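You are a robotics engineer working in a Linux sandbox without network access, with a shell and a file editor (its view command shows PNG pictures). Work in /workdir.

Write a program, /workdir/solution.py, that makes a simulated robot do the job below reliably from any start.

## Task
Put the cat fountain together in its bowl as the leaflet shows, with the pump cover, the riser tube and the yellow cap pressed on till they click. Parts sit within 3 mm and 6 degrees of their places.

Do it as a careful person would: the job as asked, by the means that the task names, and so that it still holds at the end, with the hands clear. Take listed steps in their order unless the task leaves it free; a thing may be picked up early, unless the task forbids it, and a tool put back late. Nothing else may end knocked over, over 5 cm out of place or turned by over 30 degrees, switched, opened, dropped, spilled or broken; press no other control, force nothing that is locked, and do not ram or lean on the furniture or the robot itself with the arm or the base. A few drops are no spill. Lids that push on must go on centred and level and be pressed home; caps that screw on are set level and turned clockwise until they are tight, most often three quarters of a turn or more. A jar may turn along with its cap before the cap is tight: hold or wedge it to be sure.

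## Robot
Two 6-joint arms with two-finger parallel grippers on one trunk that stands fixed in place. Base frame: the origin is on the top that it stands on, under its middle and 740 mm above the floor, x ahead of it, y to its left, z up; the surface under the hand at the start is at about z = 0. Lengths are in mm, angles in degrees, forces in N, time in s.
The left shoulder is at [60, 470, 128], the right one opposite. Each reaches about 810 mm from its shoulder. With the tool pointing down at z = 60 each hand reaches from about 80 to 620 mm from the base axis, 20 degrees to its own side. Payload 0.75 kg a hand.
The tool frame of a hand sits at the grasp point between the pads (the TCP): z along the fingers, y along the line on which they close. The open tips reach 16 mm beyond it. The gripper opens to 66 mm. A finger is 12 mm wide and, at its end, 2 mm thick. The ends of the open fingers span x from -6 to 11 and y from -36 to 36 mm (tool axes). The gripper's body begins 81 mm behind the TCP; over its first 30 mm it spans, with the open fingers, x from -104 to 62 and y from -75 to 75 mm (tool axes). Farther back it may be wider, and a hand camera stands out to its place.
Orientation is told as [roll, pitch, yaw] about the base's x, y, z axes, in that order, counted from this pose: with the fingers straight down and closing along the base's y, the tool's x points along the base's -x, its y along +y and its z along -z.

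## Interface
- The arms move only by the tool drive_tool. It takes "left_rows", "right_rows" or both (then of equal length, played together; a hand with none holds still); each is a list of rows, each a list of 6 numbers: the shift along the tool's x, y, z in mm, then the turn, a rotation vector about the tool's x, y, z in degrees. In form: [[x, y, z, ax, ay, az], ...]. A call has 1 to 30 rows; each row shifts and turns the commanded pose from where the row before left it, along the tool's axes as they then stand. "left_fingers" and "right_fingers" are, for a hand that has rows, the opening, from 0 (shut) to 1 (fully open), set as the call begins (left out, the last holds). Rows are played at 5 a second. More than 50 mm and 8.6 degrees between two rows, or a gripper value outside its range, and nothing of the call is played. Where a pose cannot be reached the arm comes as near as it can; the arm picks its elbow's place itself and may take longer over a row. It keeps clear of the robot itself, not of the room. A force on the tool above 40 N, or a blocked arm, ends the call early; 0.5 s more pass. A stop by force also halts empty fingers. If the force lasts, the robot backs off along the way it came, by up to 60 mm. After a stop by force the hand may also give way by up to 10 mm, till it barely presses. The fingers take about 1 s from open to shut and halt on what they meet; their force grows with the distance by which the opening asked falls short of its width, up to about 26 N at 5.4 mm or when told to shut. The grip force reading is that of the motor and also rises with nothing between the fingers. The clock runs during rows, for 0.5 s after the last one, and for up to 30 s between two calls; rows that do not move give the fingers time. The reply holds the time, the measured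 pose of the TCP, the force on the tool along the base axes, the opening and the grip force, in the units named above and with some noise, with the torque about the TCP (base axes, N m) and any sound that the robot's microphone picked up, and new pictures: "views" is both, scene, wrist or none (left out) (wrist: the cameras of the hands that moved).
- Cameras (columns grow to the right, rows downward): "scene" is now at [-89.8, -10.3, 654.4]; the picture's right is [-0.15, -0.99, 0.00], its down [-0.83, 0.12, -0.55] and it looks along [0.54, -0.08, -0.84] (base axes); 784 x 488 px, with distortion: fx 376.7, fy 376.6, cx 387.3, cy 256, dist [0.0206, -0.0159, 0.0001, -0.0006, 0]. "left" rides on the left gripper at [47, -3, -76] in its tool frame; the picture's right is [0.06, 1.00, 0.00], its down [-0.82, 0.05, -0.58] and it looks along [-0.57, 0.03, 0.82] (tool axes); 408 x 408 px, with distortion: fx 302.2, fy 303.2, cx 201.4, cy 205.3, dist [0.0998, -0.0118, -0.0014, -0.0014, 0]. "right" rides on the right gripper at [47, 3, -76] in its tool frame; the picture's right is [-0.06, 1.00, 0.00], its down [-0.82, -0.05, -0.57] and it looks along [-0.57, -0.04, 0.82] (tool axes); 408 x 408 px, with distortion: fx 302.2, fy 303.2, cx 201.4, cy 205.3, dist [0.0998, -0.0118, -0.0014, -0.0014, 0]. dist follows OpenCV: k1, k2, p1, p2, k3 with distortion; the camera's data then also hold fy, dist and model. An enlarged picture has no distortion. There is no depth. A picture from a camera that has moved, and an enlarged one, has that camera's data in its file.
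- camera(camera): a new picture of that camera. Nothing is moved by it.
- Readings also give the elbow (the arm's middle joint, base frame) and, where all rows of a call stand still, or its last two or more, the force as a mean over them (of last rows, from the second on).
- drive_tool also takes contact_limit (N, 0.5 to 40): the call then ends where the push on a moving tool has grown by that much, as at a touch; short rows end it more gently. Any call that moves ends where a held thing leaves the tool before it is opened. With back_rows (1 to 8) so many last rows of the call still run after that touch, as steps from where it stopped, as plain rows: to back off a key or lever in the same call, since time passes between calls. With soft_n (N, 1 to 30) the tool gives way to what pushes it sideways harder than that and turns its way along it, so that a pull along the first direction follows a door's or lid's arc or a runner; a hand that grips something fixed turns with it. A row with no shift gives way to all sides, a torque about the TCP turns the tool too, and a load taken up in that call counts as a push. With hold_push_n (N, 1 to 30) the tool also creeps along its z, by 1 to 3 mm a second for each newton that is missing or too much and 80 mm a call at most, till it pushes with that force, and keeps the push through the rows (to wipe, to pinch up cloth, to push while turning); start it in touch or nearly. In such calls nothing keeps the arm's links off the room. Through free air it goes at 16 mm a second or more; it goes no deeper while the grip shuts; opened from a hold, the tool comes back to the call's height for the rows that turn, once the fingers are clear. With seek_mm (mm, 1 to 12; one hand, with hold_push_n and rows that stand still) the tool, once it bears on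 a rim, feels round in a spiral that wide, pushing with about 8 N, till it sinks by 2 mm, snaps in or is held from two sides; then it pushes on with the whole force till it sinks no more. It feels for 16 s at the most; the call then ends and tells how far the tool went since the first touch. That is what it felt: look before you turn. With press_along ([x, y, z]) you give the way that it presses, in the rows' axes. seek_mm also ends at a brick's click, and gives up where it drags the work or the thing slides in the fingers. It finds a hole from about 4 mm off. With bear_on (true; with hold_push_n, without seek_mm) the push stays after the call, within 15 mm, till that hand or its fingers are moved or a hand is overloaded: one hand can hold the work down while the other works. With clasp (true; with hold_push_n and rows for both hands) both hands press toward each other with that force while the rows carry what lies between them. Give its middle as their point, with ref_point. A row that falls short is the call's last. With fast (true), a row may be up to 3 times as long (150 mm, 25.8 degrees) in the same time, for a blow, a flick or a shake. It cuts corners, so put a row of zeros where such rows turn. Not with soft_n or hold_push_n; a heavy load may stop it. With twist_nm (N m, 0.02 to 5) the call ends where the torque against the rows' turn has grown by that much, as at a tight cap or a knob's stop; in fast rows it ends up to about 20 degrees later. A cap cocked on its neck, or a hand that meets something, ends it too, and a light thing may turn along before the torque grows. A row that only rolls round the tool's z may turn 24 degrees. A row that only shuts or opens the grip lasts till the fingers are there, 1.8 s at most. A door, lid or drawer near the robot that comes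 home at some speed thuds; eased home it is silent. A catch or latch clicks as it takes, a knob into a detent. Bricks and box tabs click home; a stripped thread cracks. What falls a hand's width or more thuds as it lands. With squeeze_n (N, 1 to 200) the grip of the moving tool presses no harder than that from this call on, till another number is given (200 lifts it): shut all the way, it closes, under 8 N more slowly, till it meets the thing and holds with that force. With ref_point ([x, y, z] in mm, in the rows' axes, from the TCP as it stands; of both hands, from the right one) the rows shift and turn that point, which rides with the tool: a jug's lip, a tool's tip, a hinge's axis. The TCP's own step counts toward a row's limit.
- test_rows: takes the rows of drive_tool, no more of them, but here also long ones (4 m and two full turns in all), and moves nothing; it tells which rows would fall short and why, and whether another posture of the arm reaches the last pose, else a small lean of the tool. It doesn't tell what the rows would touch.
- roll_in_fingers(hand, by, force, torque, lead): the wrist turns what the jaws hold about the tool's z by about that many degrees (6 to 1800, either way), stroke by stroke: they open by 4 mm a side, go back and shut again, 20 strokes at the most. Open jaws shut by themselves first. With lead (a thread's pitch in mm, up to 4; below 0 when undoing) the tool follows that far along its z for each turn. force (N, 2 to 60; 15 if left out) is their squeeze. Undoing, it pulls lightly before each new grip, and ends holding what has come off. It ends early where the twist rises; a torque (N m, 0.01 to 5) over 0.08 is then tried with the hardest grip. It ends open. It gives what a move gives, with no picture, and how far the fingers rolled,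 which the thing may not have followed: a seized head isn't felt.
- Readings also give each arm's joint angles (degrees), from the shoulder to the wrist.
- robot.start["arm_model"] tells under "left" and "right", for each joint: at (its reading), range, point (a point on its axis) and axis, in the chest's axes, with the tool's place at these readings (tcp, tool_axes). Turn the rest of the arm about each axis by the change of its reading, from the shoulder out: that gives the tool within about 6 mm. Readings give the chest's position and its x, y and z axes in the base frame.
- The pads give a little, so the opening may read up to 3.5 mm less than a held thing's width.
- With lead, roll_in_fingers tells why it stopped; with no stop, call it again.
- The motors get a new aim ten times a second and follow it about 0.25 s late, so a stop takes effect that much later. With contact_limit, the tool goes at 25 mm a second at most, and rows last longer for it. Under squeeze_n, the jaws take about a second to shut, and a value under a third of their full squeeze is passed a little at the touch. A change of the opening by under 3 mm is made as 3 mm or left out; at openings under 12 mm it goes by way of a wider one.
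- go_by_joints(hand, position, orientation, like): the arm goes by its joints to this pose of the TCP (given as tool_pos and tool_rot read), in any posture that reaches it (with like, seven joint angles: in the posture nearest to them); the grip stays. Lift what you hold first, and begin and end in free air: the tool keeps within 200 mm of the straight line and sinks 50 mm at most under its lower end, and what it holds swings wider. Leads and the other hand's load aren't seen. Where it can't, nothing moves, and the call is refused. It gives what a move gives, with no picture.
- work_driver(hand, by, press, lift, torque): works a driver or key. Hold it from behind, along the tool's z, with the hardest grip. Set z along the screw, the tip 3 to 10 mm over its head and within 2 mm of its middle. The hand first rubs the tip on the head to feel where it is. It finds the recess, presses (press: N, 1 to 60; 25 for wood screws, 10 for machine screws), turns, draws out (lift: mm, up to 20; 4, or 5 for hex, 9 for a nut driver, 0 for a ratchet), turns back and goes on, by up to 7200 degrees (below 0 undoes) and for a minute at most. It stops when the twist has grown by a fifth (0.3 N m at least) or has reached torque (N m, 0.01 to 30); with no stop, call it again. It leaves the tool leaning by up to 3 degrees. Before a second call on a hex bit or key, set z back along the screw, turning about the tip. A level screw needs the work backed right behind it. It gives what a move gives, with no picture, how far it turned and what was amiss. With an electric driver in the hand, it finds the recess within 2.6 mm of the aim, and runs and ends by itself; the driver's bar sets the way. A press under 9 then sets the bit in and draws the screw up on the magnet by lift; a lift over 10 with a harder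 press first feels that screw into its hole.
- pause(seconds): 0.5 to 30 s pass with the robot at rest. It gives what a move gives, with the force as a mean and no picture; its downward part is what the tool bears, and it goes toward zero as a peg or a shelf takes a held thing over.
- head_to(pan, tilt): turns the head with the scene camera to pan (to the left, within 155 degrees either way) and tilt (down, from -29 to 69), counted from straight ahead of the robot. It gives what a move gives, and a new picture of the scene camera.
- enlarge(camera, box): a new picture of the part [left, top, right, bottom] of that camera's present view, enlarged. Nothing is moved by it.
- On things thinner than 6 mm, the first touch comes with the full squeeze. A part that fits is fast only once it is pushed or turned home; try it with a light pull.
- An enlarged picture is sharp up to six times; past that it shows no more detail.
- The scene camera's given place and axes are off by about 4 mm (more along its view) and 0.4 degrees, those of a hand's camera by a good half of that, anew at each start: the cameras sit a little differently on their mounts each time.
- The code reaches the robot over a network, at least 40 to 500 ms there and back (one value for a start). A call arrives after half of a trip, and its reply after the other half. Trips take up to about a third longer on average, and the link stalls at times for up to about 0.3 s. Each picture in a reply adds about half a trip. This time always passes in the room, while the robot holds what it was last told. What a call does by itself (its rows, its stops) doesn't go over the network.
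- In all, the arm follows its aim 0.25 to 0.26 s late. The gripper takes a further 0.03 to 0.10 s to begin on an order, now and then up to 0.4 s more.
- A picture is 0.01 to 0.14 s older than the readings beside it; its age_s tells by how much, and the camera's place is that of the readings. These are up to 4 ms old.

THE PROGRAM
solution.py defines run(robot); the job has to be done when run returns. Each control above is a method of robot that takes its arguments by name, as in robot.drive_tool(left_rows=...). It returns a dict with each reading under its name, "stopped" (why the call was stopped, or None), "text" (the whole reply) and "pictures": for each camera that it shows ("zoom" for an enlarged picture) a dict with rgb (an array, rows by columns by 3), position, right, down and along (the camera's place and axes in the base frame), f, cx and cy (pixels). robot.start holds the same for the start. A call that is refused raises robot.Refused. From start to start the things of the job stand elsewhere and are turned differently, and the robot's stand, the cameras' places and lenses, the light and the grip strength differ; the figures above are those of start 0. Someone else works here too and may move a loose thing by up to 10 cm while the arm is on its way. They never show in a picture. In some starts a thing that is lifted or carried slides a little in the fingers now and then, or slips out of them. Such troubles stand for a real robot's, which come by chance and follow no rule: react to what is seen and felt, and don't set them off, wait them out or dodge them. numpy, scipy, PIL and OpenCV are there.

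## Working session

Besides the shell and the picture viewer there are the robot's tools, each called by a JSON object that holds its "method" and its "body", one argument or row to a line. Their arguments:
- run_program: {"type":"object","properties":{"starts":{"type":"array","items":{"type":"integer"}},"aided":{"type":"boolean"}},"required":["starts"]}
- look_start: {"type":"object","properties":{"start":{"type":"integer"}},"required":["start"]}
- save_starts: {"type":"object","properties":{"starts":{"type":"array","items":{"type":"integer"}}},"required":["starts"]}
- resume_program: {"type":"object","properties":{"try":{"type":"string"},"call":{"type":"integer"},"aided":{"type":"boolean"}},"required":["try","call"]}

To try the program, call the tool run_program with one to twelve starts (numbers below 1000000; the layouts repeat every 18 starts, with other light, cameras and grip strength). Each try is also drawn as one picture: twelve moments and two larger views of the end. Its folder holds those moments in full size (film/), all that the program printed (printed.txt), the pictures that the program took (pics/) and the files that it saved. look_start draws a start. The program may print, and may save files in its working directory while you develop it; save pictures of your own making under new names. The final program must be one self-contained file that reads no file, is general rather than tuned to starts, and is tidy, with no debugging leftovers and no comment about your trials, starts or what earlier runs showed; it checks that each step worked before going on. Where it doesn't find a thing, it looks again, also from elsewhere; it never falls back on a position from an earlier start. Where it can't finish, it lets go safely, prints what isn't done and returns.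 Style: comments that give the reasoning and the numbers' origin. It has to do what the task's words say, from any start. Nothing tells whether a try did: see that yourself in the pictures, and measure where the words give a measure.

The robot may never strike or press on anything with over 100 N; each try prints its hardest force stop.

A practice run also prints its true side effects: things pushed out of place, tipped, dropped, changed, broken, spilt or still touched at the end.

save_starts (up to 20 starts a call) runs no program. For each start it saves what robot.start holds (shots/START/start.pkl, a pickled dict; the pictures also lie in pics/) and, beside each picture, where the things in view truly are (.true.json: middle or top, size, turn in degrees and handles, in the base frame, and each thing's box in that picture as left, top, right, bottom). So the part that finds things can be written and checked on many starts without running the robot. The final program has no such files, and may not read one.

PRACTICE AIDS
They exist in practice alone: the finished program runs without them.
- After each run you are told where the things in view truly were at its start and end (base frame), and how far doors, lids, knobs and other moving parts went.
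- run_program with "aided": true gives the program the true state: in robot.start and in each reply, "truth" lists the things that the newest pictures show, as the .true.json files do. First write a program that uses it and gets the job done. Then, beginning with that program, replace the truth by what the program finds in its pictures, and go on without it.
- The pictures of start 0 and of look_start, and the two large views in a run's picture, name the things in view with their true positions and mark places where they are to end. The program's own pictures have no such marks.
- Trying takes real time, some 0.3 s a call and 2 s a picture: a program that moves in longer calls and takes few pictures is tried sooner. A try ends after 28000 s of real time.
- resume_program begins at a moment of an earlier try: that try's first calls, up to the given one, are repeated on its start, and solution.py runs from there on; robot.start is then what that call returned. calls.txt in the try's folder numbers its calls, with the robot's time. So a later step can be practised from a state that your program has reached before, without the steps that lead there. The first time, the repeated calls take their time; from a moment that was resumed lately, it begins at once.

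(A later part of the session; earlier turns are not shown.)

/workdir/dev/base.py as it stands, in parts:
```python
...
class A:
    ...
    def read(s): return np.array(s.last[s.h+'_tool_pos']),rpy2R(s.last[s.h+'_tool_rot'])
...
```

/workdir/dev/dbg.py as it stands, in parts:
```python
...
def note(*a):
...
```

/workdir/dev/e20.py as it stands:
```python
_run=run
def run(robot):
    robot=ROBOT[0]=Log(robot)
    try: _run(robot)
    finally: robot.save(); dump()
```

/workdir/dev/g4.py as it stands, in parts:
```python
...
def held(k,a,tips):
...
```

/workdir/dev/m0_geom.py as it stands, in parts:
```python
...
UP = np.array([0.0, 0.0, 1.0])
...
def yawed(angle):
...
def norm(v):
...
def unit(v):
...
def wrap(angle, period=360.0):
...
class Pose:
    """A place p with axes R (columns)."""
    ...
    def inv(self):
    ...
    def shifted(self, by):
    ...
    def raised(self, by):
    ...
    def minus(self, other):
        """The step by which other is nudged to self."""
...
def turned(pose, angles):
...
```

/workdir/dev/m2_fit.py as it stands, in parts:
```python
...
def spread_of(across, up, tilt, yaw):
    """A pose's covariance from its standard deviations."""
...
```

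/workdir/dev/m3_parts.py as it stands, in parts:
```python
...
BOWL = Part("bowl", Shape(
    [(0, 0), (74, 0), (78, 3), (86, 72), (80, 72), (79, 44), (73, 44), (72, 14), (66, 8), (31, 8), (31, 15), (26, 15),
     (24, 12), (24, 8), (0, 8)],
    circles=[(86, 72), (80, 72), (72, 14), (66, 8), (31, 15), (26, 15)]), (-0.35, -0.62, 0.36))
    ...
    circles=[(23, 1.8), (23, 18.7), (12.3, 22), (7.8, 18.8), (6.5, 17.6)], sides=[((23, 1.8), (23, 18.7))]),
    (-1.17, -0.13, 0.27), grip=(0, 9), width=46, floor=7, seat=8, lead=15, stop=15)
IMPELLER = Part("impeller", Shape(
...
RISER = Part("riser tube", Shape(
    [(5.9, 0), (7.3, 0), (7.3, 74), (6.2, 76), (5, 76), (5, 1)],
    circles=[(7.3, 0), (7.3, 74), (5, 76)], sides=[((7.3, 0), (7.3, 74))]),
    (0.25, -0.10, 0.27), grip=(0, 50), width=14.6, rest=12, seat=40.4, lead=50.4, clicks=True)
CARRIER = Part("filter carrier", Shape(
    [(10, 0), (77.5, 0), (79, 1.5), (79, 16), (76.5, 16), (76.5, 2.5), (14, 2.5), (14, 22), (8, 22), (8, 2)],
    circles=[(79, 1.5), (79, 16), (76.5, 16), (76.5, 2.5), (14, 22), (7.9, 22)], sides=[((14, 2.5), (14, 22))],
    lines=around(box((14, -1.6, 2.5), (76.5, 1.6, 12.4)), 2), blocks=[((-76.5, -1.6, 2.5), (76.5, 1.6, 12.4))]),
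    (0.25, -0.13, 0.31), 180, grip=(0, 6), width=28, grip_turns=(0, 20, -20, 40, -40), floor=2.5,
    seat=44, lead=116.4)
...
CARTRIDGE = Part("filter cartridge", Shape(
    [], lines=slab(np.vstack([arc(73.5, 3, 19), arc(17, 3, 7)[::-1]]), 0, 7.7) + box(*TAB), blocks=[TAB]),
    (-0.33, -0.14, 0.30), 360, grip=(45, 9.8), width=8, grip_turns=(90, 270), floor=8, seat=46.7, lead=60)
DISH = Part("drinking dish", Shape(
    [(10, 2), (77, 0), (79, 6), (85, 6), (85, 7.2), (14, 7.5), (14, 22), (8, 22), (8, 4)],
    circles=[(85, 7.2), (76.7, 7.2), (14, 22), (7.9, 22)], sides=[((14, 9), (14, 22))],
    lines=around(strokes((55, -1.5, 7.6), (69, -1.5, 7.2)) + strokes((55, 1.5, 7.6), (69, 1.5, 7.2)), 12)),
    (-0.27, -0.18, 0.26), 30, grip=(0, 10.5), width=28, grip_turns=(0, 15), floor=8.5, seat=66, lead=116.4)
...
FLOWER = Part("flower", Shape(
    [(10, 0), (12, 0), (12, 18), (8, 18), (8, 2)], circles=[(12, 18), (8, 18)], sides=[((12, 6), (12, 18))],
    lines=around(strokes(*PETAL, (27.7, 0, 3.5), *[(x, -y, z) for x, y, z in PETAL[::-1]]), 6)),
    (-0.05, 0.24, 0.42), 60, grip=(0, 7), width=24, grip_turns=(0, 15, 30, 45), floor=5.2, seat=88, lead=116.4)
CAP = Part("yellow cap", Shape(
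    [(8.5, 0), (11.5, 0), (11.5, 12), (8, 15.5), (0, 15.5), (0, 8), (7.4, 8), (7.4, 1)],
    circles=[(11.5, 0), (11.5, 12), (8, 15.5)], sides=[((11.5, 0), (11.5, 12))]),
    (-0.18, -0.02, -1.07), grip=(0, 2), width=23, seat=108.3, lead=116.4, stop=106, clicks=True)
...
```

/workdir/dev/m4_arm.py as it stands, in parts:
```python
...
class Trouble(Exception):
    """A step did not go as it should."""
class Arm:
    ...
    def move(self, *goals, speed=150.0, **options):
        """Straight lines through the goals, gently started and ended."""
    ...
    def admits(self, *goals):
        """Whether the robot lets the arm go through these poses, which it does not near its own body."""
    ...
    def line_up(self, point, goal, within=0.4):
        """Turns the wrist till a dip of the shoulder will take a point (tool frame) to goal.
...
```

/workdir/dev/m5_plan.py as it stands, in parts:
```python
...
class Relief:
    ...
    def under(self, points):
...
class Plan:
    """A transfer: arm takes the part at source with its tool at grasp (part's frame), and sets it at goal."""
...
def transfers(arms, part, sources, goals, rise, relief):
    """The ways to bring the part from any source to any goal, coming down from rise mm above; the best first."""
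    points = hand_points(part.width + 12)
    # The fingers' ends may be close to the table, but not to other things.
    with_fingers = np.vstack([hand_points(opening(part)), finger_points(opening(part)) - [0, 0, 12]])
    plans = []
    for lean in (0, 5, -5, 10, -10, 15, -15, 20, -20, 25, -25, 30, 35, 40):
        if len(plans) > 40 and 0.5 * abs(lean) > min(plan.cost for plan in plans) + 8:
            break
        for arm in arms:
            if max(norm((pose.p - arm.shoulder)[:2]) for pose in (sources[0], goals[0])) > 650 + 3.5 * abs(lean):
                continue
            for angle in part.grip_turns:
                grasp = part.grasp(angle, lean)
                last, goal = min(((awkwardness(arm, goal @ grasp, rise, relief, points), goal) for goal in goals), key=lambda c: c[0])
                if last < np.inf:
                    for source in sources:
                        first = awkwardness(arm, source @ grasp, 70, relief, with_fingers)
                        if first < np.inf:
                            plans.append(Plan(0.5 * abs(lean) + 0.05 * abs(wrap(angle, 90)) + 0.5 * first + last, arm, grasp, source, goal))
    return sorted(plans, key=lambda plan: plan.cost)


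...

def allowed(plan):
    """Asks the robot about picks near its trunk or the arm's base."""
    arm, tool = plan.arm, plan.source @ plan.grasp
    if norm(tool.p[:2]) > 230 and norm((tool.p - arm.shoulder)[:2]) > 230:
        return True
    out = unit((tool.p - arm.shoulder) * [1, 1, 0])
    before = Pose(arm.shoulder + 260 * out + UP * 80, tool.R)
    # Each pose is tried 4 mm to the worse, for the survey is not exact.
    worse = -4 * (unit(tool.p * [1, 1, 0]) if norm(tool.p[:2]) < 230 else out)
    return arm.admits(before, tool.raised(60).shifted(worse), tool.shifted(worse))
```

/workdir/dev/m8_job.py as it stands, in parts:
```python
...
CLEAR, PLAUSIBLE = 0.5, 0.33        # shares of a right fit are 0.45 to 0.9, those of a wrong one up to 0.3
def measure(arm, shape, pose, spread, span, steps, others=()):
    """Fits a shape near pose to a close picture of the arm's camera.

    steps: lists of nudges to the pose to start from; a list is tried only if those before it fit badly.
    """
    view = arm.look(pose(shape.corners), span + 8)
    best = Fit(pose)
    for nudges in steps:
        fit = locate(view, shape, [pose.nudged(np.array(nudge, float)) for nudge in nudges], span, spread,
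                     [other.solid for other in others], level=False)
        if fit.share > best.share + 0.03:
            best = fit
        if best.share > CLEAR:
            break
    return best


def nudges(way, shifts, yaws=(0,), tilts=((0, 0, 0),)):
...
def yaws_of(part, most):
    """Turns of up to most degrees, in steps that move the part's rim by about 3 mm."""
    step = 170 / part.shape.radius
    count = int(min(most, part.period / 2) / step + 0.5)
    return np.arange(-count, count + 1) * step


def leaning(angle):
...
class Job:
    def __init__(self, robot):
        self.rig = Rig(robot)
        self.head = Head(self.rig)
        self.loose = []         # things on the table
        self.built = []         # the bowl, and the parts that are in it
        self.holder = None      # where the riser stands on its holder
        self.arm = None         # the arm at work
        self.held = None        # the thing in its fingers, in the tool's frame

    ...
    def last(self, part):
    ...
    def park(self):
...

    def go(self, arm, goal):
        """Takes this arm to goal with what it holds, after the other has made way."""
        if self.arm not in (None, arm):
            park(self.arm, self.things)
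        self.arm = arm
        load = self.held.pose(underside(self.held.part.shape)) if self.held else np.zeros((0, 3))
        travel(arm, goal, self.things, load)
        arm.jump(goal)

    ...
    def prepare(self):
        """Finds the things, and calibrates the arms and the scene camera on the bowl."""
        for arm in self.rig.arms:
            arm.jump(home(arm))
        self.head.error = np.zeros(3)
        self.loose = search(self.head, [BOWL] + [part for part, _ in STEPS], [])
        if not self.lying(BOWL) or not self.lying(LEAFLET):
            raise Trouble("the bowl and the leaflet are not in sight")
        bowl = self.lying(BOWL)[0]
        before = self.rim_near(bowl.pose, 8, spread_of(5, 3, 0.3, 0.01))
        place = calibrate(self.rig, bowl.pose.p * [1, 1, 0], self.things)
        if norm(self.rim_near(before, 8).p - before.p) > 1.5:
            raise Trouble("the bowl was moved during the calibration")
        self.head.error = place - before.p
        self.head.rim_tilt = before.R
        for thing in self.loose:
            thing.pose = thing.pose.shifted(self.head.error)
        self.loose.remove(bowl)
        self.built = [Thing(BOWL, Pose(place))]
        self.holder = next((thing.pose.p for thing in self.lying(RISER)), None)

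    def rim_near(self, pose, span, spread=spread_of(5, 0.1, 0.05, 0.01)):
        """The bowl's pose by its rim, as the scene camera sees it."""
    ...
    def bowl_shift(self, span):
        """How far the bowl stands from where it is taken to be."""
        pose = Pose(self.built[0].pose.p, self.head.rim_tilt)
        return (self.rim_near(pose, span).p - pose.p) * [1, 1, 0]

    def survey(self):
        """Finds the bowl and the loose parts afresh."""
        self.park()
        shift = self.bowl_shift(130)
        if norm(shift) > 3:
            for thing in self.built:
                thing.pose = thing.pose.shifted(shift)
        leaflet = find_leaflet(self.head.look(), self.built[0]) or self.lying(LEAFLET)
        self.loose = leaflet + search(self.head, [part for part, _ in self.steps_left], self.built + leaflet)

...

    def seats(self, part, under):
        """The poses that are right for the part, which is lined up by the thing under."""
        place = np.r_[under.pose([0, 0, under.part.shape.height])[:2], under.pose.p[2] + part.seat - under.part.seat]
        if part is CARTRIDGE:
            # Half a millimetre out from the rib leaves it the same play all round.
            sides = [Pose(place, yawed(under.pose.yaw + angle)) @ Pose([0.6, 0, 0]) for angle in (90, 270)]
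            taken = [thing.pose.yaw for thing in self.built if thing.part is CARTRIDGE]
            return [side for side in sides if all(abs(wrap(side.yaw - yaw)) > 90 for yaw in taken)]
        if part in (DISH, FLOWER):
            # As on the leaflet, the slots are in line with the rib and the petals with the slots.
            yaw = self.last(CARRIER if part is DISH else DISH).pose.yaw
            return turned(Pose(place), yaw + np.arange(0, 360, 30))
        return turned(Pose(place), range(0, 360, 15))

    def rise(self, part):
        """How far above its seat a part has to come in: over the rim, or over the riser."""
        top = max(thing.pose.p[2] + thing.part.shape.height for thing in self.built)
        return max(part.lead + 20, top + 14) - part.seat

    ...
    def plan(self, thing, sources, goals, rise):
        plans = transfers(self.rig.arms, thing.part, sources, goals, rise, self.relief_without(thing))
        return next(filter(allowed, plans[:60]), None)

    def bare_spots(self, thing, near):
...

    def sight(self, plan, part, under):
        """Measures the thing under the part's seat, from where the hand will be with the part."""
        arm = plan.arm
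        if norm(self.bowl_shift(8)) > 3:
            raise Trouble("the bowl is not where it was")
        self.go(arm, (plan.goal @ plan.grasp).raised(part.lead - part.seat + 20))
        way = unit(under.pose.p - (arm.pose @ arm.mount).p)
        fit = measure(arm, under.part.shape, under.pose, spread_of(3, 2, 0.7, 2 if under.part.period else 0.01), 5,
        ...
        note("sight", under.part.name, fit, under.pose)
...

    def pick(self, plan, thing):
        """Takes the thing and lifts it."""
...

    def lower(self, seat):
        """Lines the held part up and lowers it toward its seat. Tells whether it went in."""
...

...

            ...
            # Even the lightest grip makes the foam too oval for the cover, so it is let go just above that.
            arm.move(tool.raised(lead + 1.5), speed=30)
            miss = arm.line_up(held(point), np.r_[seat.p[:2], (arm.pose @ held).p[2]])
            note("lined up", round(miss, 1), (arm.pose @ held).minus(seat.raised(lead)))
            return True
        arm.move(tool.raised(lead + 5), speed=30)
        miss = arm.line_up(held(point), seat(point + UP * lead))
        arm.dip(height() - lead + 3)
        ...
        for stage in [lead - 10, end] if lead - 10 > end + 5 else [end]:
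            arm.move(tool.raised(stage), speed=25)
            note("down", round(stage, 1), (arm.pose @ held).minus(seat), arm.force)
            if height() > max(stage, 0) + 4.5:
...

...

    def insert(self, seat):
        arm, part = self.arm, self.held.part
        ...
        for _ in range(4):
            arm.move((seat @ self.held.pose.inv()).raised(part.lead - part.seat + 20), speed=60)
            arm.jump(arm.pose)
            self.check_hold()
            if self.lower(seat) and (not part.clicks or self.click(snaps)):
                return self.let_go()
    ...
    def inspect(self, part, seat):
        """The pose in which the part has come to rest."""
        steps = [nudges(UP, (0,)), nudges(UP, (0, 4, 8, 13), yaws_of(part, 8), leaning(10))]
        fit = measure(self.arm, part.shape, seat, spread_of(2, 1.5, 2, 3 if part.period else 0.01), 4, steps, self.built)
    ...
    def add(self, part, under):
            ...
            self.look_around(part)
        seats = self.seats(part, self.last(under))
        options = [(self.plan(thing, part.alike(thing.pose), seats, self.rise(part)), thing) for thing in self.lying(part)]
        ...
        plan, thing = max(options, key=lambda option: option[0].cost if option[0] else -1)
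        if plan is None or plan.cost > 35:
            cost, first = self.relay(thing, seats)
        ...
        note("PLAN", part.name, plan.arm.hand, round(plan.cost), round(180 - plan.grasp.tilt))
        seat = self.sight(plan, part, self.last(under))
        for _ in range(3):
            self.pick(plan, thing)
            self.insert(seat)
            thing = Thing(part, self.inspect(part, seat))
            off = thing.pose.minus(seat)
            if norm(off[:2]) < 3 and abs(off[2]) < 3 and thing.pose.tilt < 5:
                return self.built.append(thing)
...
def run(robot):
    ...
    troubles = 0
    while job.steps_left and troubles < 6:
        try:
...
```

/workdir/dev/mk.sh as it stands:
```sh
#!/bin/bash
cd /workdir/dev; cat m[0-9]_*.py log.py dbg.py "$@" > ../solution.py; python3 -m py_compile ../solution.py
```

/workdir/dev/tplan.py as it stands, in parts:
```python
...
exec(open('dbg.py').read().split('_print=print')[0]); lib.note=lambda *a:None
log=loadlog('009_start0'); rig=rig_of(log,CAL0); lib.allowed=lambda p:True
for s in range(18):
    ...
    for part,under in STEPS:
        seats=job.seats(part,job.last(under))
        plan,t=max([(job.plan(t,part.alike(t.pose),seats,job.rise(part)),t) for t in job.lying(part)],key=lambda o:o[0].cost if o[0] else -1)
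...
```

View /workdir/pics/a.png

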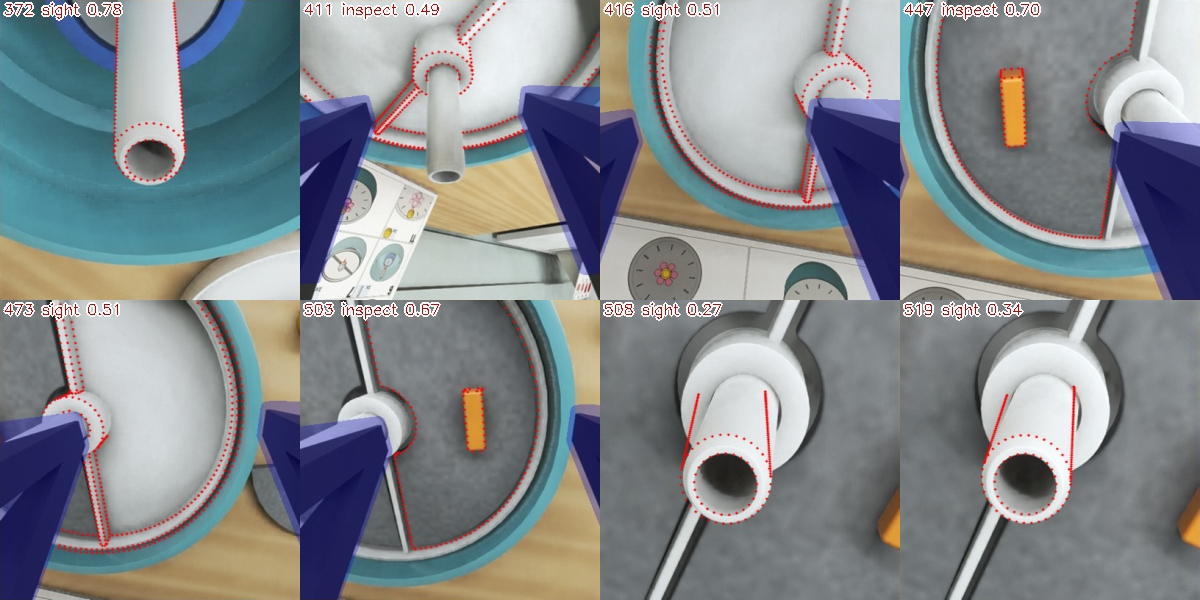

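```bash
cd /workdir/dev; cat > sub.py <<'E'
def sub(f,*pairs):
    s=open(f).read()
    for a,b in pairs:
        assert a in s,(f,a)
        s=s.replace(a,b)
    open(f,'w').write(s)
def between(f,a,b,new):
    s=open(f).read(); i=s.index(a); j=s.index(b,i) if b else len(s)
    open(f,'w').write(s[:i]+new+s[j:])
E
python3 - <<'E'
from sub import *
f='m8_job.py'
sub(f,('''        self.holder = None      # where''','''        self.rim = None         # the bowl's pose as the scene camera sees it
        self.holder = None      # where'''),
('''        self.head.rim_tilt = before.R
''','''        self.rim = Pose(place, before.R)
'''),
('''        pose = Pose(self.built[0].pose.p, self.head.rim_tilt)
        return (self.rim_near(pose, span).p - pose.p) * [1, 1, 0]
''','''        return (self.rim_near(self.rim, span).p - self.rim.p) * [1, 1, 0]

    def shift_fountain(self, by):
        for thing in self.built:
            thing.pose = thing.pose.shifted(by)
'''),
('''            for thing in self.built:
                thing.pose = thing.pose.shifted(shift)
''','''            self.rim = self.rim.shifted(shift)
            self.shift_fountain(shift)
'''),
('''        return next(filter(allowed, plans[:60]), None)
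''','''        return next(filter(self.allows, plans[:60]), None)

    def allows(self, plan):
        """Asks the robot about picks near its trunk or the arm's base."""
        arm, tool = plan.arm, plan.source @ plan.grasp
        if norm(tool.p[:2]) > 230 and norm((tool.p - arm.shoulder)[:2]) > 230:
            return True
        self.choose(arm)
        out = unit((tool.p - arm.shoulder) * [1, 1, 0])
        before = Pose(arm.shoulder + 260 * out + UP * 80, tool.R)
        # Each pose is tried 4 mm to the worse, for the survey is not exact.
        worse = -4 * (unit(tool.p * [1, 1, 0]) if norm(tool.p[:2]) < 230 else out)
        return arm.admits(before, tool.raised(60).shifted(worse), tool.shifted(worse))
'''),
('''    def go(self, arm, goal):
        """Takes this arm to goal with what it holds, after the other has made way."""
        if self.arm not in (None, arm):
            park(self.arm, self.things)
        self.arm = arm
''','''    def choose(self, arm):
        """Sets this arm to work; the other makes way."""
        if self.arm not in (None, arm):
            park(self.arm, self.things)
        self.arm = arm

    def go(self, arm, goal):
        """Takes this arm to goal with what it holds."""
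        self.choose(arm)
'''))
between('m5_plan.py','def allowed(plan)',None,'')
between(f,'    def seats(','    def rise(','''    def seats(self, part):
        """The poses that are right for the part."""
        place = self.built[0].pose.p + UP * part.seat
        if part is CARTRIDGE:
            # Half a millimetre out from the rib leaves it the same play all round.
            carrier = self.last(CARRIER).pose
            place[:2] = carrier.p[:2]
            sides = [Pose(place, yawed(carrier.yaw + angle)) @ Pose([0.6, 0, 0]) for angle in (90, 270)]
            taken = [thing.pose.yaw for thing in self.built if thing.part is CARTRIDGE]
            return [side for side in sides if all(abs(wrap(side.yaw - yaw)) > 90 for yaw in taken)]
        if part in (DISH, FLOWER):
            # As on the leaflet, the slots are in line with the rib and the petals with the slots.
            yaw = self.last(CARRIER if part is DISH else DISH).pose.yaw
            return turned(Pose(place), yaw + np.arange(0, 360, 30))
        return turned(Pose(place), range(0, 360, 15))

''')
between(f,'    def sight(','    def pick(','''    def remeasure(self, thing, spread, span, steps):
        fit = measure(self.arm, thing.part.shape, thing.pose, spread, span, steps, [other for other in self.built if other is not thing])
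        note("sight", thing.part.name, fit, thing.pose)
        if fit.share < PLAUSIBLE:
            raise Trouble(f"the {thing.part.name} is not where it was")
        return fit.pose

    def sight(self, plan, part, under):
        """Measures the fountain from where the hand will be with the part, so that the arm's errors cancel.

        Returns the part's seat, and the point at which it first meets the thing under.
        """
        arm = plan.arm
        if norm(self.bowl_shift(8)) > 3:
            raise Trouble("the bowl is not where it was")
        self.go(arm, (plan.goal @ plan.grasp).raised(part.lead - part.seat + 20))
        # A wide thing tells its distance best: that is the bowl, till the dish covers it.
        frame = self.last(DISH if part in (FLOWER, CAP) else BOWL)
        way = unit(frame.pose.p - (arm.pose @ arm.mount).p)
        pose = self.remeasure(frame, spread_of(3, 2, 0.3, 2 if frame.part.period else 0.01), 6,
                              [nudges(way, (-2.5, 0, 2.5), yaws_of(frame.part, most)) for most in (0, 15)])
        middle = frame.part.shape.middle
        self.shift_fountain(pose(middle) - frame.pose(middle))
        if under is not frame:
            # The pump has play in the bowl, and the riser on it may lean by 3 degrees.
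            steps = [nudges(UP, (0,), yaws_of(under.part, most), leaning(2.5) if under.part is RISER else leaning(0)[:1])
                     for most in (2, 90)]
            under.pose.p[2] = self.built[0].pose.p[2] + under.part.seat
            spread = spread_of(1.5, 0.4, 2 if under.part is RISER else 0.5, 2 if under.part.period else 0.01)
            under.pose = self.remeasure(under, spread, 4, steps)
        seat = min(self.seats(part), key=lambda seat: abs(wrap(seat.yaw - plan.goal.yaw)))
        entry = seat.raised(part.lead - part.seat)
        if part is not CARTRIDGE:
            entry.p[:2] = under.pose([0, 0, under.part.shape.height])[:2]
        # The carrier and the dish end in the middle of the bowl; the others stay on what they met.
        return seat if part in (CARRIER, DISH) else entry.raised(part.seat - part.lead), entry

''')
sub(f,('def lower(self, seat):','def lower(self, seat, entry):'),
('''            arm.move(tool.raised(lead + 1.5), speed=30)''','''            arm.move((entry @ held.inv()).raised(1.5), speed=30)'''),
('''        arm.move(tool.raised(lead + 5), speed=30)
        miss = arm.line_up(held(point), seat(point + UP * lead))''','''        arm.move((entry @ held.inv()).raised(5), speed=30)
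        miss = arm.line_up(held(point), entry(point))'''),
('.minus(seat.raised(lead))','.minus(entry)'),
('''            arm.move(tool.raised(stage), speed=25)
''','''            arm.move(tool.shifted((entry.p - seat.p) * stage / lead), speed=25)
'''),
('def insert(self, seat):','def insert(self, seat, entry):'),
('arm.move((seat @ self.held.pose.inv()).raised(part.lead - part.seat + 20), speed=60)','arm.move((entry @ self.held.pose.inv()).raised(20), speed=60)'),
('self.lower(seat) and','self.lower(seat, entry) and'),
('self.seats(part, self.last(under))','self.seats(part)'),
('seat = self.sight(','seat, entry = self.sight('),('self.insert(seat)','self.insert(seat, entry)'),
('abs(off[2]) < 3 and thing.pose.tilt < 5','abs(off[2]) < 4.5 and thing.pose.tilt < 4.5'),
('''        if plan is None or plan.cost > 35:''','''        if plan is None or plan.cost > 35 and part is not RISER:'''))
sub('m5_plan.py',('''plans.append(Plan(0.5 * abs(lean) + 0.05''','''plans.append(Plan(slant + 0.05'''),
('''        if len(plans) > 40 and 0.5 * abs(lean) > min''','''        # A leaning hand presses badly: at 40 degrees it pushes as much aside as down.
        slant = 0.5 * abs(lean) + (2.0 * max(0, abs(lean) - 15) if part.clicks else 0)
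        if len(plans) > 40 and slant > min'''))
sub('tplan.py',('lib.allowed=lambda p:True','Job.allows=lambda s,p:True'),('job.seats(part,job.last(under))','job.seats(part)'))
E
./mk.sh e20.py; python3 tplan.py | cut -c1-150
```

```text
 0 r 0 c0  r 0 c1  r 0 c0  r 0 c0  l20 c30 l30 c18 l25 c20 r 5 c12 r 0 c0  r 0 c0  r 0 c0  1
 1 r 0 c1  r 0 c1  r 0 c0  l 5 c5  l10 c5  l10 c8  l10 c13 r 0 c10 r 5 c4  r 5 c3  l10 c6  1
 2 r 0 c0  r 0 c1  r 0 c0  l 5 c3  l10 c5  l10 c7  l 5 c9  r 0 c3  r 0 c0  r 0 c0  l10 c5  1
 3 r 0 c0  r 0 c2  r 0 c0  l15 c16 l15 c15 l20 c15 l15 c20 r 5 c4  r 0 c0  r 0 c0  r 0 c2  1
 4 r 0 c0  l10 c7  r 0 c0  r 0 c0  l15 c8  l15 c11 l15 c15 r 0 c11 r 0 c0  r 0 c0  l15 c9  1
 5 r 0 c0  l25 c32 r 0 c0  r 0 c0  r25 c38(0 [180. -40.]) r25 c20 r 5 c5    ---  (8 [216.95 -10.1 ]) r 0 c0  r 0 c2  l30 c59(1 [180.  40.]) 6
 6 r 0 c0  l10 c9  r 0 c0  r 0 c0  l15 c8  l15 c10 l15 c13 r 0 c8  r 0 c0  r 0 c0  l15 c13 1
 7 r 0 c0  l15 c17 r 0 c0  l 0 c1  l 0 c0  l 0 c1  r 0 c10 l 5 c5  r 0 c2  r 0 c2  l 0 c0  1
 8 l10 c8  l10 c5  r10 c7  l 5 c6  l10 c7  l10 c9  r 0 c15 l15 c14 r15 c10 r15 c13 l10 c10 1
 9 r 0 c0  l10 c11 r 0 c0  r 5 c7  l15 c9  l15 c12 l10 c13 r 5 c4  r 0 c0  r 0 c6  l15 c10 1
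10 r 0 c0  r 0 c0  r 0 c0  r 0 c0  l20 c26 l25 c16 l25 c21 r 5 c5  r 0 c0  r 0 c0  l20 c30 1
11 r 0 c0  r 0 c2  r 0 c0  l20 c27 r10 c8  r30 c18 l25 c30 r 5 c4  r 0 c0  r 0 c0  l25 c44(2 [140. -40.]) 3
12 r 0 c0  r 0 c2  r 0 c0  l20 c24 l20 c32 l30 c17 l25 c24 r 5 c6  r 0 c0  r 0 c0  l25 c42(1 [120. -60.]) 3
13 r 0 c0    ---  (1 [180. -40.]) r 0 c0  r 0 c0  r20 c24 r15 c10 l35 c30 r 0 c3  r 0 c0  r 0 c0  l35 c72(1 [160.  20.]) 5
14 r10 c9  l15 c13 r10 c6  r 5 c9  l15 c13 l20 c13 l15 c19 r25 c25 r15 c10 r15 c10 l15 c14 1
15 r 0 c0    ---  (1 [140. -60.]) r 0 c0    ---  (1 [120. -60.]) r 5 c5  r25 c19 r 5 c4    ---  (16 [  81.75 -120.  ]) r 0 c0  r 0 c0  r 0 c2  5
16 r 0 c0  r 0 c6  r 0 c0  r 0 c1  l25 c43(1 [160.   0.]) l30 c22 l30 c29 r 0 c9  r 0 c0  r 0 c0  r 0 c1  3
17 r 0 c0  r 0 c0  r 0 c0  l25 c30 l25 c44(0 [180. -40.]) r30 c21 l30 c27 r 0 c4  r 0 c0  r 0 c0  r10 c9  3
```

{"method": "run_program", "body": {
  "starts": [21,31,33,5]
}}

```text
start 21: the program ran to its end; ended at 807 s after 498 calls; force stops 0; side effects: none; picture: runs/026_start21/film.png
truly, at the start (base frame, mm): fountain bowl middle [325.0, -66.0, 36.0], turned 91.0 degrees; fountain pump middle [177.0, -6.0, 11.0], turned 94.0 degrees; impeller middle [109.0, 79.0, 11.0], turned 159.0 degrees; foam sleeve middle [137.0, 201.0, 13.0], turned -179.0 degrees; filter carrier middle [351.0, 135.0, 11.0], turned -84.0 degrees; filter cartridge middle [353.0, -411.0, 10.0], turned 174.0 degrees; filter cartridge middle [381.0, 334.0, 10.0], turned -152.0 degrees; drinking dish middle [365.0, -255.0, 11.0], turned -90.0 degrees; fountain flower middle [42.0, -334.0, 9.0], turned -103.0 degrees; pump cover middle [163.0, -125.0, 12.0], turned 69.0 degrees; riser tube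 middle [215.0, 188.0, 50.0], turned -91.0 degrees; bubbler cap middle [86.0, -51.0, 8.0], turned 179.0 degrees; leaflet middle [578.0, 58.0, 133.0], turned -90.0 degrees; drying holder middle [214.0, 162.0, 14.0], turned -91.0 degrees
truly, at the end (base frame, mm): fountain bowl middle [325.0, -66.0, 36.0], turned 91.0 degrees; filter carrier middle [324.0, -66.0, 55.0], turned -105.0 degrees; filter cartridge middle [361.0, -76.0, 57.0], turned -105.0 degrees; drinking dish middle [325.0, -65.0, 77.0], turned -75.0 degrees; fountain flower middle [325.0, -65.0, 97.0], turned -136.0 degrees; bubbler cap middle [325.0, -66.0, 116.0], turned -91.0 degrees; drying holder middle [214.0, 162.0, 14.0], turned -91.0 degrees
188 not seated foam sleeve [-0.77  0.51 12.24  6.36  6.19  0.01]
498 The fountain is put together.

start 31: the program ran to its end; ended at 777 s after 483 calls; force stops 0; side effects: none; picture: runs/026_start31/film.png
truly, at the start (base frame, mm): fountain bowl middle [329.0, -148.0, 36.0], turned -95.0 degrees; fountain pump middle [427.0, -596.0, 11.0], turned 115.0 degrees; impeller middle [90.0, 212.0, 11.0], turned 124.0 degrees; foam sleeve middle [168.0, -126.0, 13.0], turned 44.0 degrees; filter carrier middle [349.0, 58.0, 11.0], turned -77.0 degrees; filter cartridge middle [236.0, -580.0, 10.0], turned 44.0 degrees; filter cartridge middle [318.0, 237.0, 10.0], turned -3.0 degrees; drinking dish middle [396.0, -382.0, 11.0], turned 8.0 degrees; fountain flower middle [176.0, -251.0, 9.0], turned -170.0 degrees; pump cover middle [90.0, -257.0, 12.0], turned 133.0 degrees; riser tube middle [147.0, 140.0, 50.0], turned -58.0 degrees; bubbler cap middle [461.0, 261.0, 8.0], turned 28.0 degrees; drying holder middle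 [161.0, 118.0, 14.0], turned -58.0 degrees; leaflet middle [610.0, -223.0, 133.0], turned -89.0 degrees
truly, at the end (base frame, mm): fountain bowl middle [329.0, -148.0, 36.0], turned -95.0 degrees; fountain pump middle [329.0, -149.0, 19.0], turned 172.0 degrees; foam sleeve middle [329.0, -148.0, 28.0], turned 15.0 degrees; filter cartridge middle [367.0, -147.0, 57.0], turned -89.0 degrees; drinking dish middle [328.0, -148.0, 77.0], turned 60.0 degrees; fountain flower middle [328.0, -149.0, 97.0], turned -179.0 degrees; bubbler cap middle [329.0, -149.0, 116.0], turned -47.0 degrees; leaflet middle [610.0, -223.0, 133.0], turned -89.0 degrees; drying holder middle [159.0, 119.0, 14.0], turned -57.0 degrees
483 The fountain is put together.

start 33: the program ran to its end; ended at 1029 s after 575 calls; force stops 0; side effects: none; picture: runs/026_start33/film.png
truly, at the start (base frame, mm): fountain bowl middle [322.0, -150.0, 36.0], turned -92.0 degrees; fountain pump middle [161.0, -191.0, 11.0], turned -173.0 degrees; impeller middle [420.0, 278.0, 11.0], turned 88.0 degrees; foam sleeve middle [151.0, 241.0, 13.0], turned -47.0 degrees; filter carrier middle [383.0, 83.0, 11.0], turned -1.0 degrees; filter cartridge middle [272.0, -617.0, 10.0], turned 131.0 degrees; filter cartridge middle [290.0, 250.0, 10.0], turned 5.0 degrees; drinking dish middle [348.0, -405.0, 11.0], turned -80.0 degrees; fountain flower middle [95.0, -337.0, 9.0], turned -165.0 degrees; pump cover middle [191.0, -491.0, 12.0], turned -90.0 degrees; riser tube middle [184.0, 65.0, 50.0], turned -96.0 degrees; bubbler cap middle [249.0, -29.0, 8.0], turned 36.0 degrees; drying holder middle [181.0, 40.0, 14.0], turned -96.0 degrees; leaflet middle [611.0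, -111.0, 133.0], turned -97.0 degrees
truly, at the end (base frame, mm): fountain bowl middle [322.0, -150.0, 36.0], turned -92.0 degrees; fountain pump middle [322.0, -150.0, 19.0], turned 157.0 degrees; impeller middle [322.0, -150.0, 25.0], turned -53.0 degrees; foam sleeve middle [151.0, 241.0, 13.0], turned -47.0 degrees; filter carrier middle [383.0, 83.0, 11.0], turned -1.0 degrees; filter cartridge middle [272.0, -617.0, 10.0], turned 131.0 degrees; filter cartridge middle [290.0, 250.0, 10.0], turned 5.0 degrees; drinking dish middle [348.0, -405.0, 11.0], turned -80.0 degrees; fountain flower middle [95.0, -337.0, 9.0], turned -165.0 degrees; pump cover middle [191.0, -491.0, 12.0], turned -90.0 degrees; riser tube middle [184.0, 65.0, 50.0], turned -96.0 degrees; bubbler cap middle [249.0, -29.0, 8.0], turned 36.0 degrees
139 Trouble: the impeller is not to be seen in its place
227 Trouble: the impeller is nowhere to be seen
313 Trouble: the impeller is nowhere to be seen
401 Trouble: the impeller is nowhere to be seen
486 Trouble: the impeller is nowhere to be seen
574 Trouble: the impeller is nowhere to be seen
575 Not fitted: impeller, pump cover, foam sleeve, riser tube, filter carrier, filter cartridge, filter cartridge, drinking dish, flower, yellow cap

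start 5: the program ran to its end; ended at 857 s after 544 calls; force stops 0; side effects: none; picture: runs/026_start5/film.png
truly, at the start (base frame, mm): fountain bowl middle [384.0, -104.0, 36.0], turned -87.0 degrees; fountain pump middle [214.0, -172.0, 11.0], turned -177.0 degrees; impeller middle [359.0, 259.0, 11.0], turned 177.0 degrees; foam sleeve middle [236.0, -56.0, 13.0], turned 134.0 degrees; filter carrier middle [392.0, 105.0, 11.0], turned -75.0 degrees; filter cartridge middle [335.0, -533.0, 10.0], turned -55.0 degrees; filter cartridge middle [545.0, 310.0, 10.0], turned -39.0 degrees; drinking dish middle [423.0, -327.0, 11.0], turned -90.0 degrees; fountain flower middle [592.0, -345.0, 9.0], turned 175.0 degrees; pump cover middle [154.0, -291.0, 12.0], turned 120.0 degrees; riser tube middle [238.0, 151.0, 50.0], turned -75.0 degrees; bubbler cap middle [227.0, 381.0, 8.0], turned -142.0 degrees; drying holder middle [245.0, 126.0, 14.0], turned -75.0 degrees; leaflet middle [619.0, -15.0, 133.0], turned -90.0 degrees
truly, at the end (base frame, mm): fountain bowl middle [384.0, -104.0, 36.0], turned -87.0 degrees; fountain pump middle [383.0, -105.0, 19.0], turned 170.0 degrees; impeller middle [383.0, -104.0, 25.0], turned -60.0 degrees; foam sleeve middle [236.0, -56.0, 13.0], turned 134.0 degrees; filter carrier middle [392.0, 105.0, 11.0], turned -75.0 degrees; filter cartridge middle [335.0, -533.0, 10.0], turned -55.0 degrees; filter cartridge middle [545.0, 310.0, 10.0], turned -39.0 degrees; drinking dish middle [423.0, -327.0, 11.0], turned -90.0 degrees; fountain flower middle [592.0, -345.0, 9.0], turned 175.0 degrees; pump cover middle [154.0, -291.0, 12.0], turned 120.0 degrees; riser tube middle [238.0, 151.0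, 50.0], turned -75.0 degrees; bubbler cap middle [227.0, 381.0, 8.0], turned -142.0 degrees; drying holder middle [245.0, 126.0, 14.0], turned -75.0 degrees
109 not seated impeller [ 0.24  0.67  7.23 -0.85 -1.15  0.98]
122 Trouble: the fingers missed the impeller
209 Trouble: the impeller is nowhere to be seen
294 Trouble: the impeller is nowhere to be seen
377 Trouble: the impeller is nowhere to be seen
461 Trouble: the impeller is nowhere to be seen
543 Trouble: the impeller is nowhere to be seen
544 Not fitted: impeller, pump cover, foam sleeve, riser tube, filter carrier, filter cartridge, filter cartridge, drinking dish, flower, yellow cap
```

```bash
cd /workdir/dev; python3 f.py 026_start33:139 026_start5:109,113,115 026_start21:188; grep -h "inspect imp" ../runs/02[56]*/notes.txt;  grep -v confirm ../runs/026_start5/notes.txt | awk '($1>90 && $1<123)' | cut -c1-120; grep -E "sight|inspect|press|heard" ../runs/026_start21/notes.txt | cut -c1-100
```

```text
198 inspect impeller 0.65/311 d[ 0.1 -0.8 1.6 0.7 -0.5 0.1]
166 inspect impeller 0.63/317 d[-0.2 -0.6 1.4 0.5 -0.6 -2.9]
125 inspect impeller 0.59/313 d[-0.3 -0.5 1.2 0.6 -0.6 -1.4]
119 inspect impeller 0.44/320 d[-0.4 -1. 3.5 0.7 -0.3 4.4]
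115 inspect impeller 0.59/325 d[ 0. -0.1 0.3 0.8 -0.6 -3.5]
123 inspect impeller 0.64/298 d[ 0.5 -0.3 0.4 0.6 -0.5 -0. ]
139 inspect impeller 0.32/364 d[ 0.7 1. 5.8 7.6 -7.5 -0.3]
109 inspect impeller 0.41/271 d[ 0.2 0.7 7.2 -0.9 -1.1 1. ]
95 rim 0.82/142 d[ 0.1 0. -0. 0. 0. 0. ]
98 hold impeller 0.53/187 d[-0.3 1.9 5.1 0.6 0.1 -0.6]
104 lined up 0.2 [ 0.4 -0.4 0.1 -0.1 -0. 0.1]
105 down 14.7 [ 0.3 0.1 15.1 0.2 0. -0. ] [ 2.6 -2.6 -0.3]
109 inspect impeller 0.41/271 d[ 0.2 0.7 7.2 -0.9 -1.1 1. ]
109 >>> not seated impeller [ 0.24  0.67  7.23 -0.85 -1.15  0.98]
112 pick impeller 0.50/141 d[-0.1 -0.5 0.4 -0. -0.1 0.6]
114 pick impeller 0.41/222 d[ 0.2 0.3 -1.6 -0.8 -1.1 -1.1]
122 grip [-0.1 -0.2 -1.9] 26.0 21
122 >>> Trouble: the fingers missed the impeller
41 sight bowl 0.84/382 d[-0. -0.2 0.1 0. 0. 0. ]
77 inspect pump 0.71/404 d[ 0.4 0.7 -1.2 -0.1 -0.2 0. ]
82 sight bowl 0.86/352 d[ 0. 0.3 0.1 -0. -0. 0. ]
83 sight pump 0.71/409 d[-0.1 -0.2 -1.1 0. 0. 0. ]
115 inspect impeller 0.59/325 d[ 0. -0.1 0.3 0.8 -0.6 -3.5]
120 sight bowl 0.84/353 d[ 0.2 -0.1 -0.2 -0. 0. 0. ]
121 sight pump 0.71/370 d[ 0. 0.1 -1.1 0. 0. -0. ]
146 press 10 [ 0.6 1. 14.9]
148 heard snap
148 press 17 [ 0.7 0.8 18.6]
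153 inspect pump cover 0.73/435 d[-0.4 -0.1 -0.2 0. 0.2 0. ]
159 sight bowl 0.90/314 d[-0.1 0.5 0.6 0.1 -0. 0. ]
160 sight pump cover 0.75/440 d[ 0.5 -0.1 -0.2 0.1 -0.2 -0. ]
188 inspect foam sleeve 0.85/380 d[-0.8 0.5 12.2 6.4 6.2 0. ]
214 inspect foam sleeve 0.91/353 d[-1. 0.1 -0. 0.1 0. 0. ]
218 sight bowl 0.82/276 d[-0.4 0.1 -0.2 -0.1 -0.1 -0. ]
219 sight pump cover 0.79/357 d[-0.1 0. -0.1 0. -0.2 0. ]
244 press 10 [-0.3 0.9 13.4]
246 press 17 [ 1.3 -3.9 20. ]
248 heard snap
248 press 24 [ 3.9 -7.7 26.3]
253 inspect riser tube 0.81/206 d[ 0.3 -0.4 0.9 -0.3 -0.3 0. ]
257 sight bowl 0.86/272 d[ 0.1 0.2 -0.2 -0. -0.1 -0. ]
258 sight riser tube 0.80/194 d[-0.3 -0.2 1. -0. 0. 0. ]
295 inspect filter carrier 0.49/321 d[-0.1 0.5 -0.5 0.3 -0. -0.5]
300 sight bowl 0.89/108 d[ 0.4 -1.9 -0.8 -0.2 -0.4 0. ]
301 sight filter carrier 0.45/332 d[ 2.3 0.1 0.5 -0.1 -0.3 0.1]
339 inspect filter cartridge 0.51/199 d[ 0.8 -0.5 2.6 -1.1 -1.3 1. ]
347 sight bowl 0.83/111 d[-0. 1.2 0.3 0.2 0.3 0. ]
348 sight filter carrier 0.54/326 d[-3.3 -0.9 0. -0. 0.7 0. ]
379 inspect filter cartridge 0.67/212 d[-0.4 -0.8 1.8 0.7 -2.3 0.1]
384 sight bowl 0.96/155 d[-0.1 0.2 0.2 -0. -0. 0. ]
385 sight riser tube 0.69/186 d[-1. 0. 0.5 0.3 -2.1 -0. ]
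418 inspect drinking dish 0.75/262 d[-0.2 1. -0.5 0.3 -0.9 0.2]
423 sight drinking dish 0.76/287 d[-0.4 -0. 0.8 -0.1 0.7 0.1]
424 sight riser tube 0.55/148 d[ 0.1 0.1 -0.3 -0.9 2.1 0. ]
461 inspect flower 0.63/344 d[ 0.5 -0.8 0.1 -0. 0.3 -0.1]
466 sight drinking dish 0.75/252 d[ 0.2 -0.4 -0.9 0.1 0. 0. ]
467 sight riser tube 0.48/115 d[-0. 0.5 1.3 1. 0. -0. ]
492 heard snap
492 press 10 [ 1. 0.8 14.8]
497 inspect yellow cap 0.89/280 d[ 0.2 0.1 0.3 0.2 -0.1 -0. ]
```

View /workdir/pics/a.png

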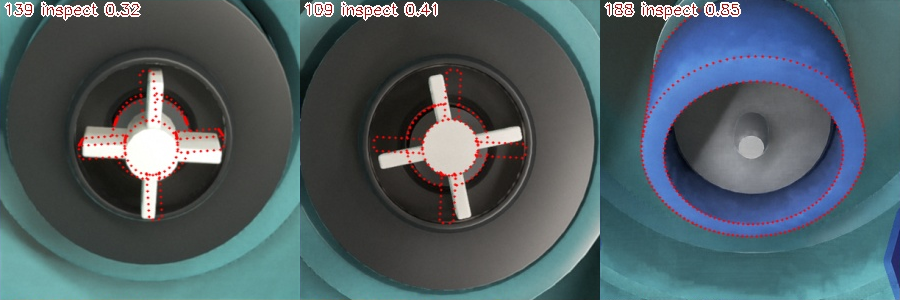

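```bash
cd /workdir/dev; python3 - <<'E'
from sub import *
f='m8_job.py'
sub(f,('''    """Turns of up to most degrees, in steps that move the part's rim by about 3 mm."""
    step = 170 / part.shape.radius
''','''    """Turns of up to most degrees, in steps that move the part's rim by 3 mm at most."""
    step = min(170 / part.shape.radius, 5.0)
'''),
('''[other.solid for other in others], level=False)''','''[other.solid for other in others], level=False, tries=4 + len(nudges) // 20)'''),
('''        steps = [nudges(UP, (0,)), nudges(UP, (0, 4, 8, 13), yaws_of(part, 8), leaning(10))]''','''        steps = [nudges(UP, (0,), yaws_of(part, 4 if part is CARTRIDGE else 45)),
                 nudges(UP, (0, 4, 8, 13), yaws_of(part, 6), leaning(10))]'''),
('''raised(part.lead - part.seat + 20))
        # A wide''','''raised(self.rise(part) if part is CARTRIDGE else part.lead - part.seat + 20))
        # A wide'''),
('troubles < 6','troubles < 4'))
sub('m3_parts.py',('seat=8, lead=15, stop=15','seat=7.2, lead=15, stop=15'))
E
./mk.sh e20.py
```

```text
(no output)
```

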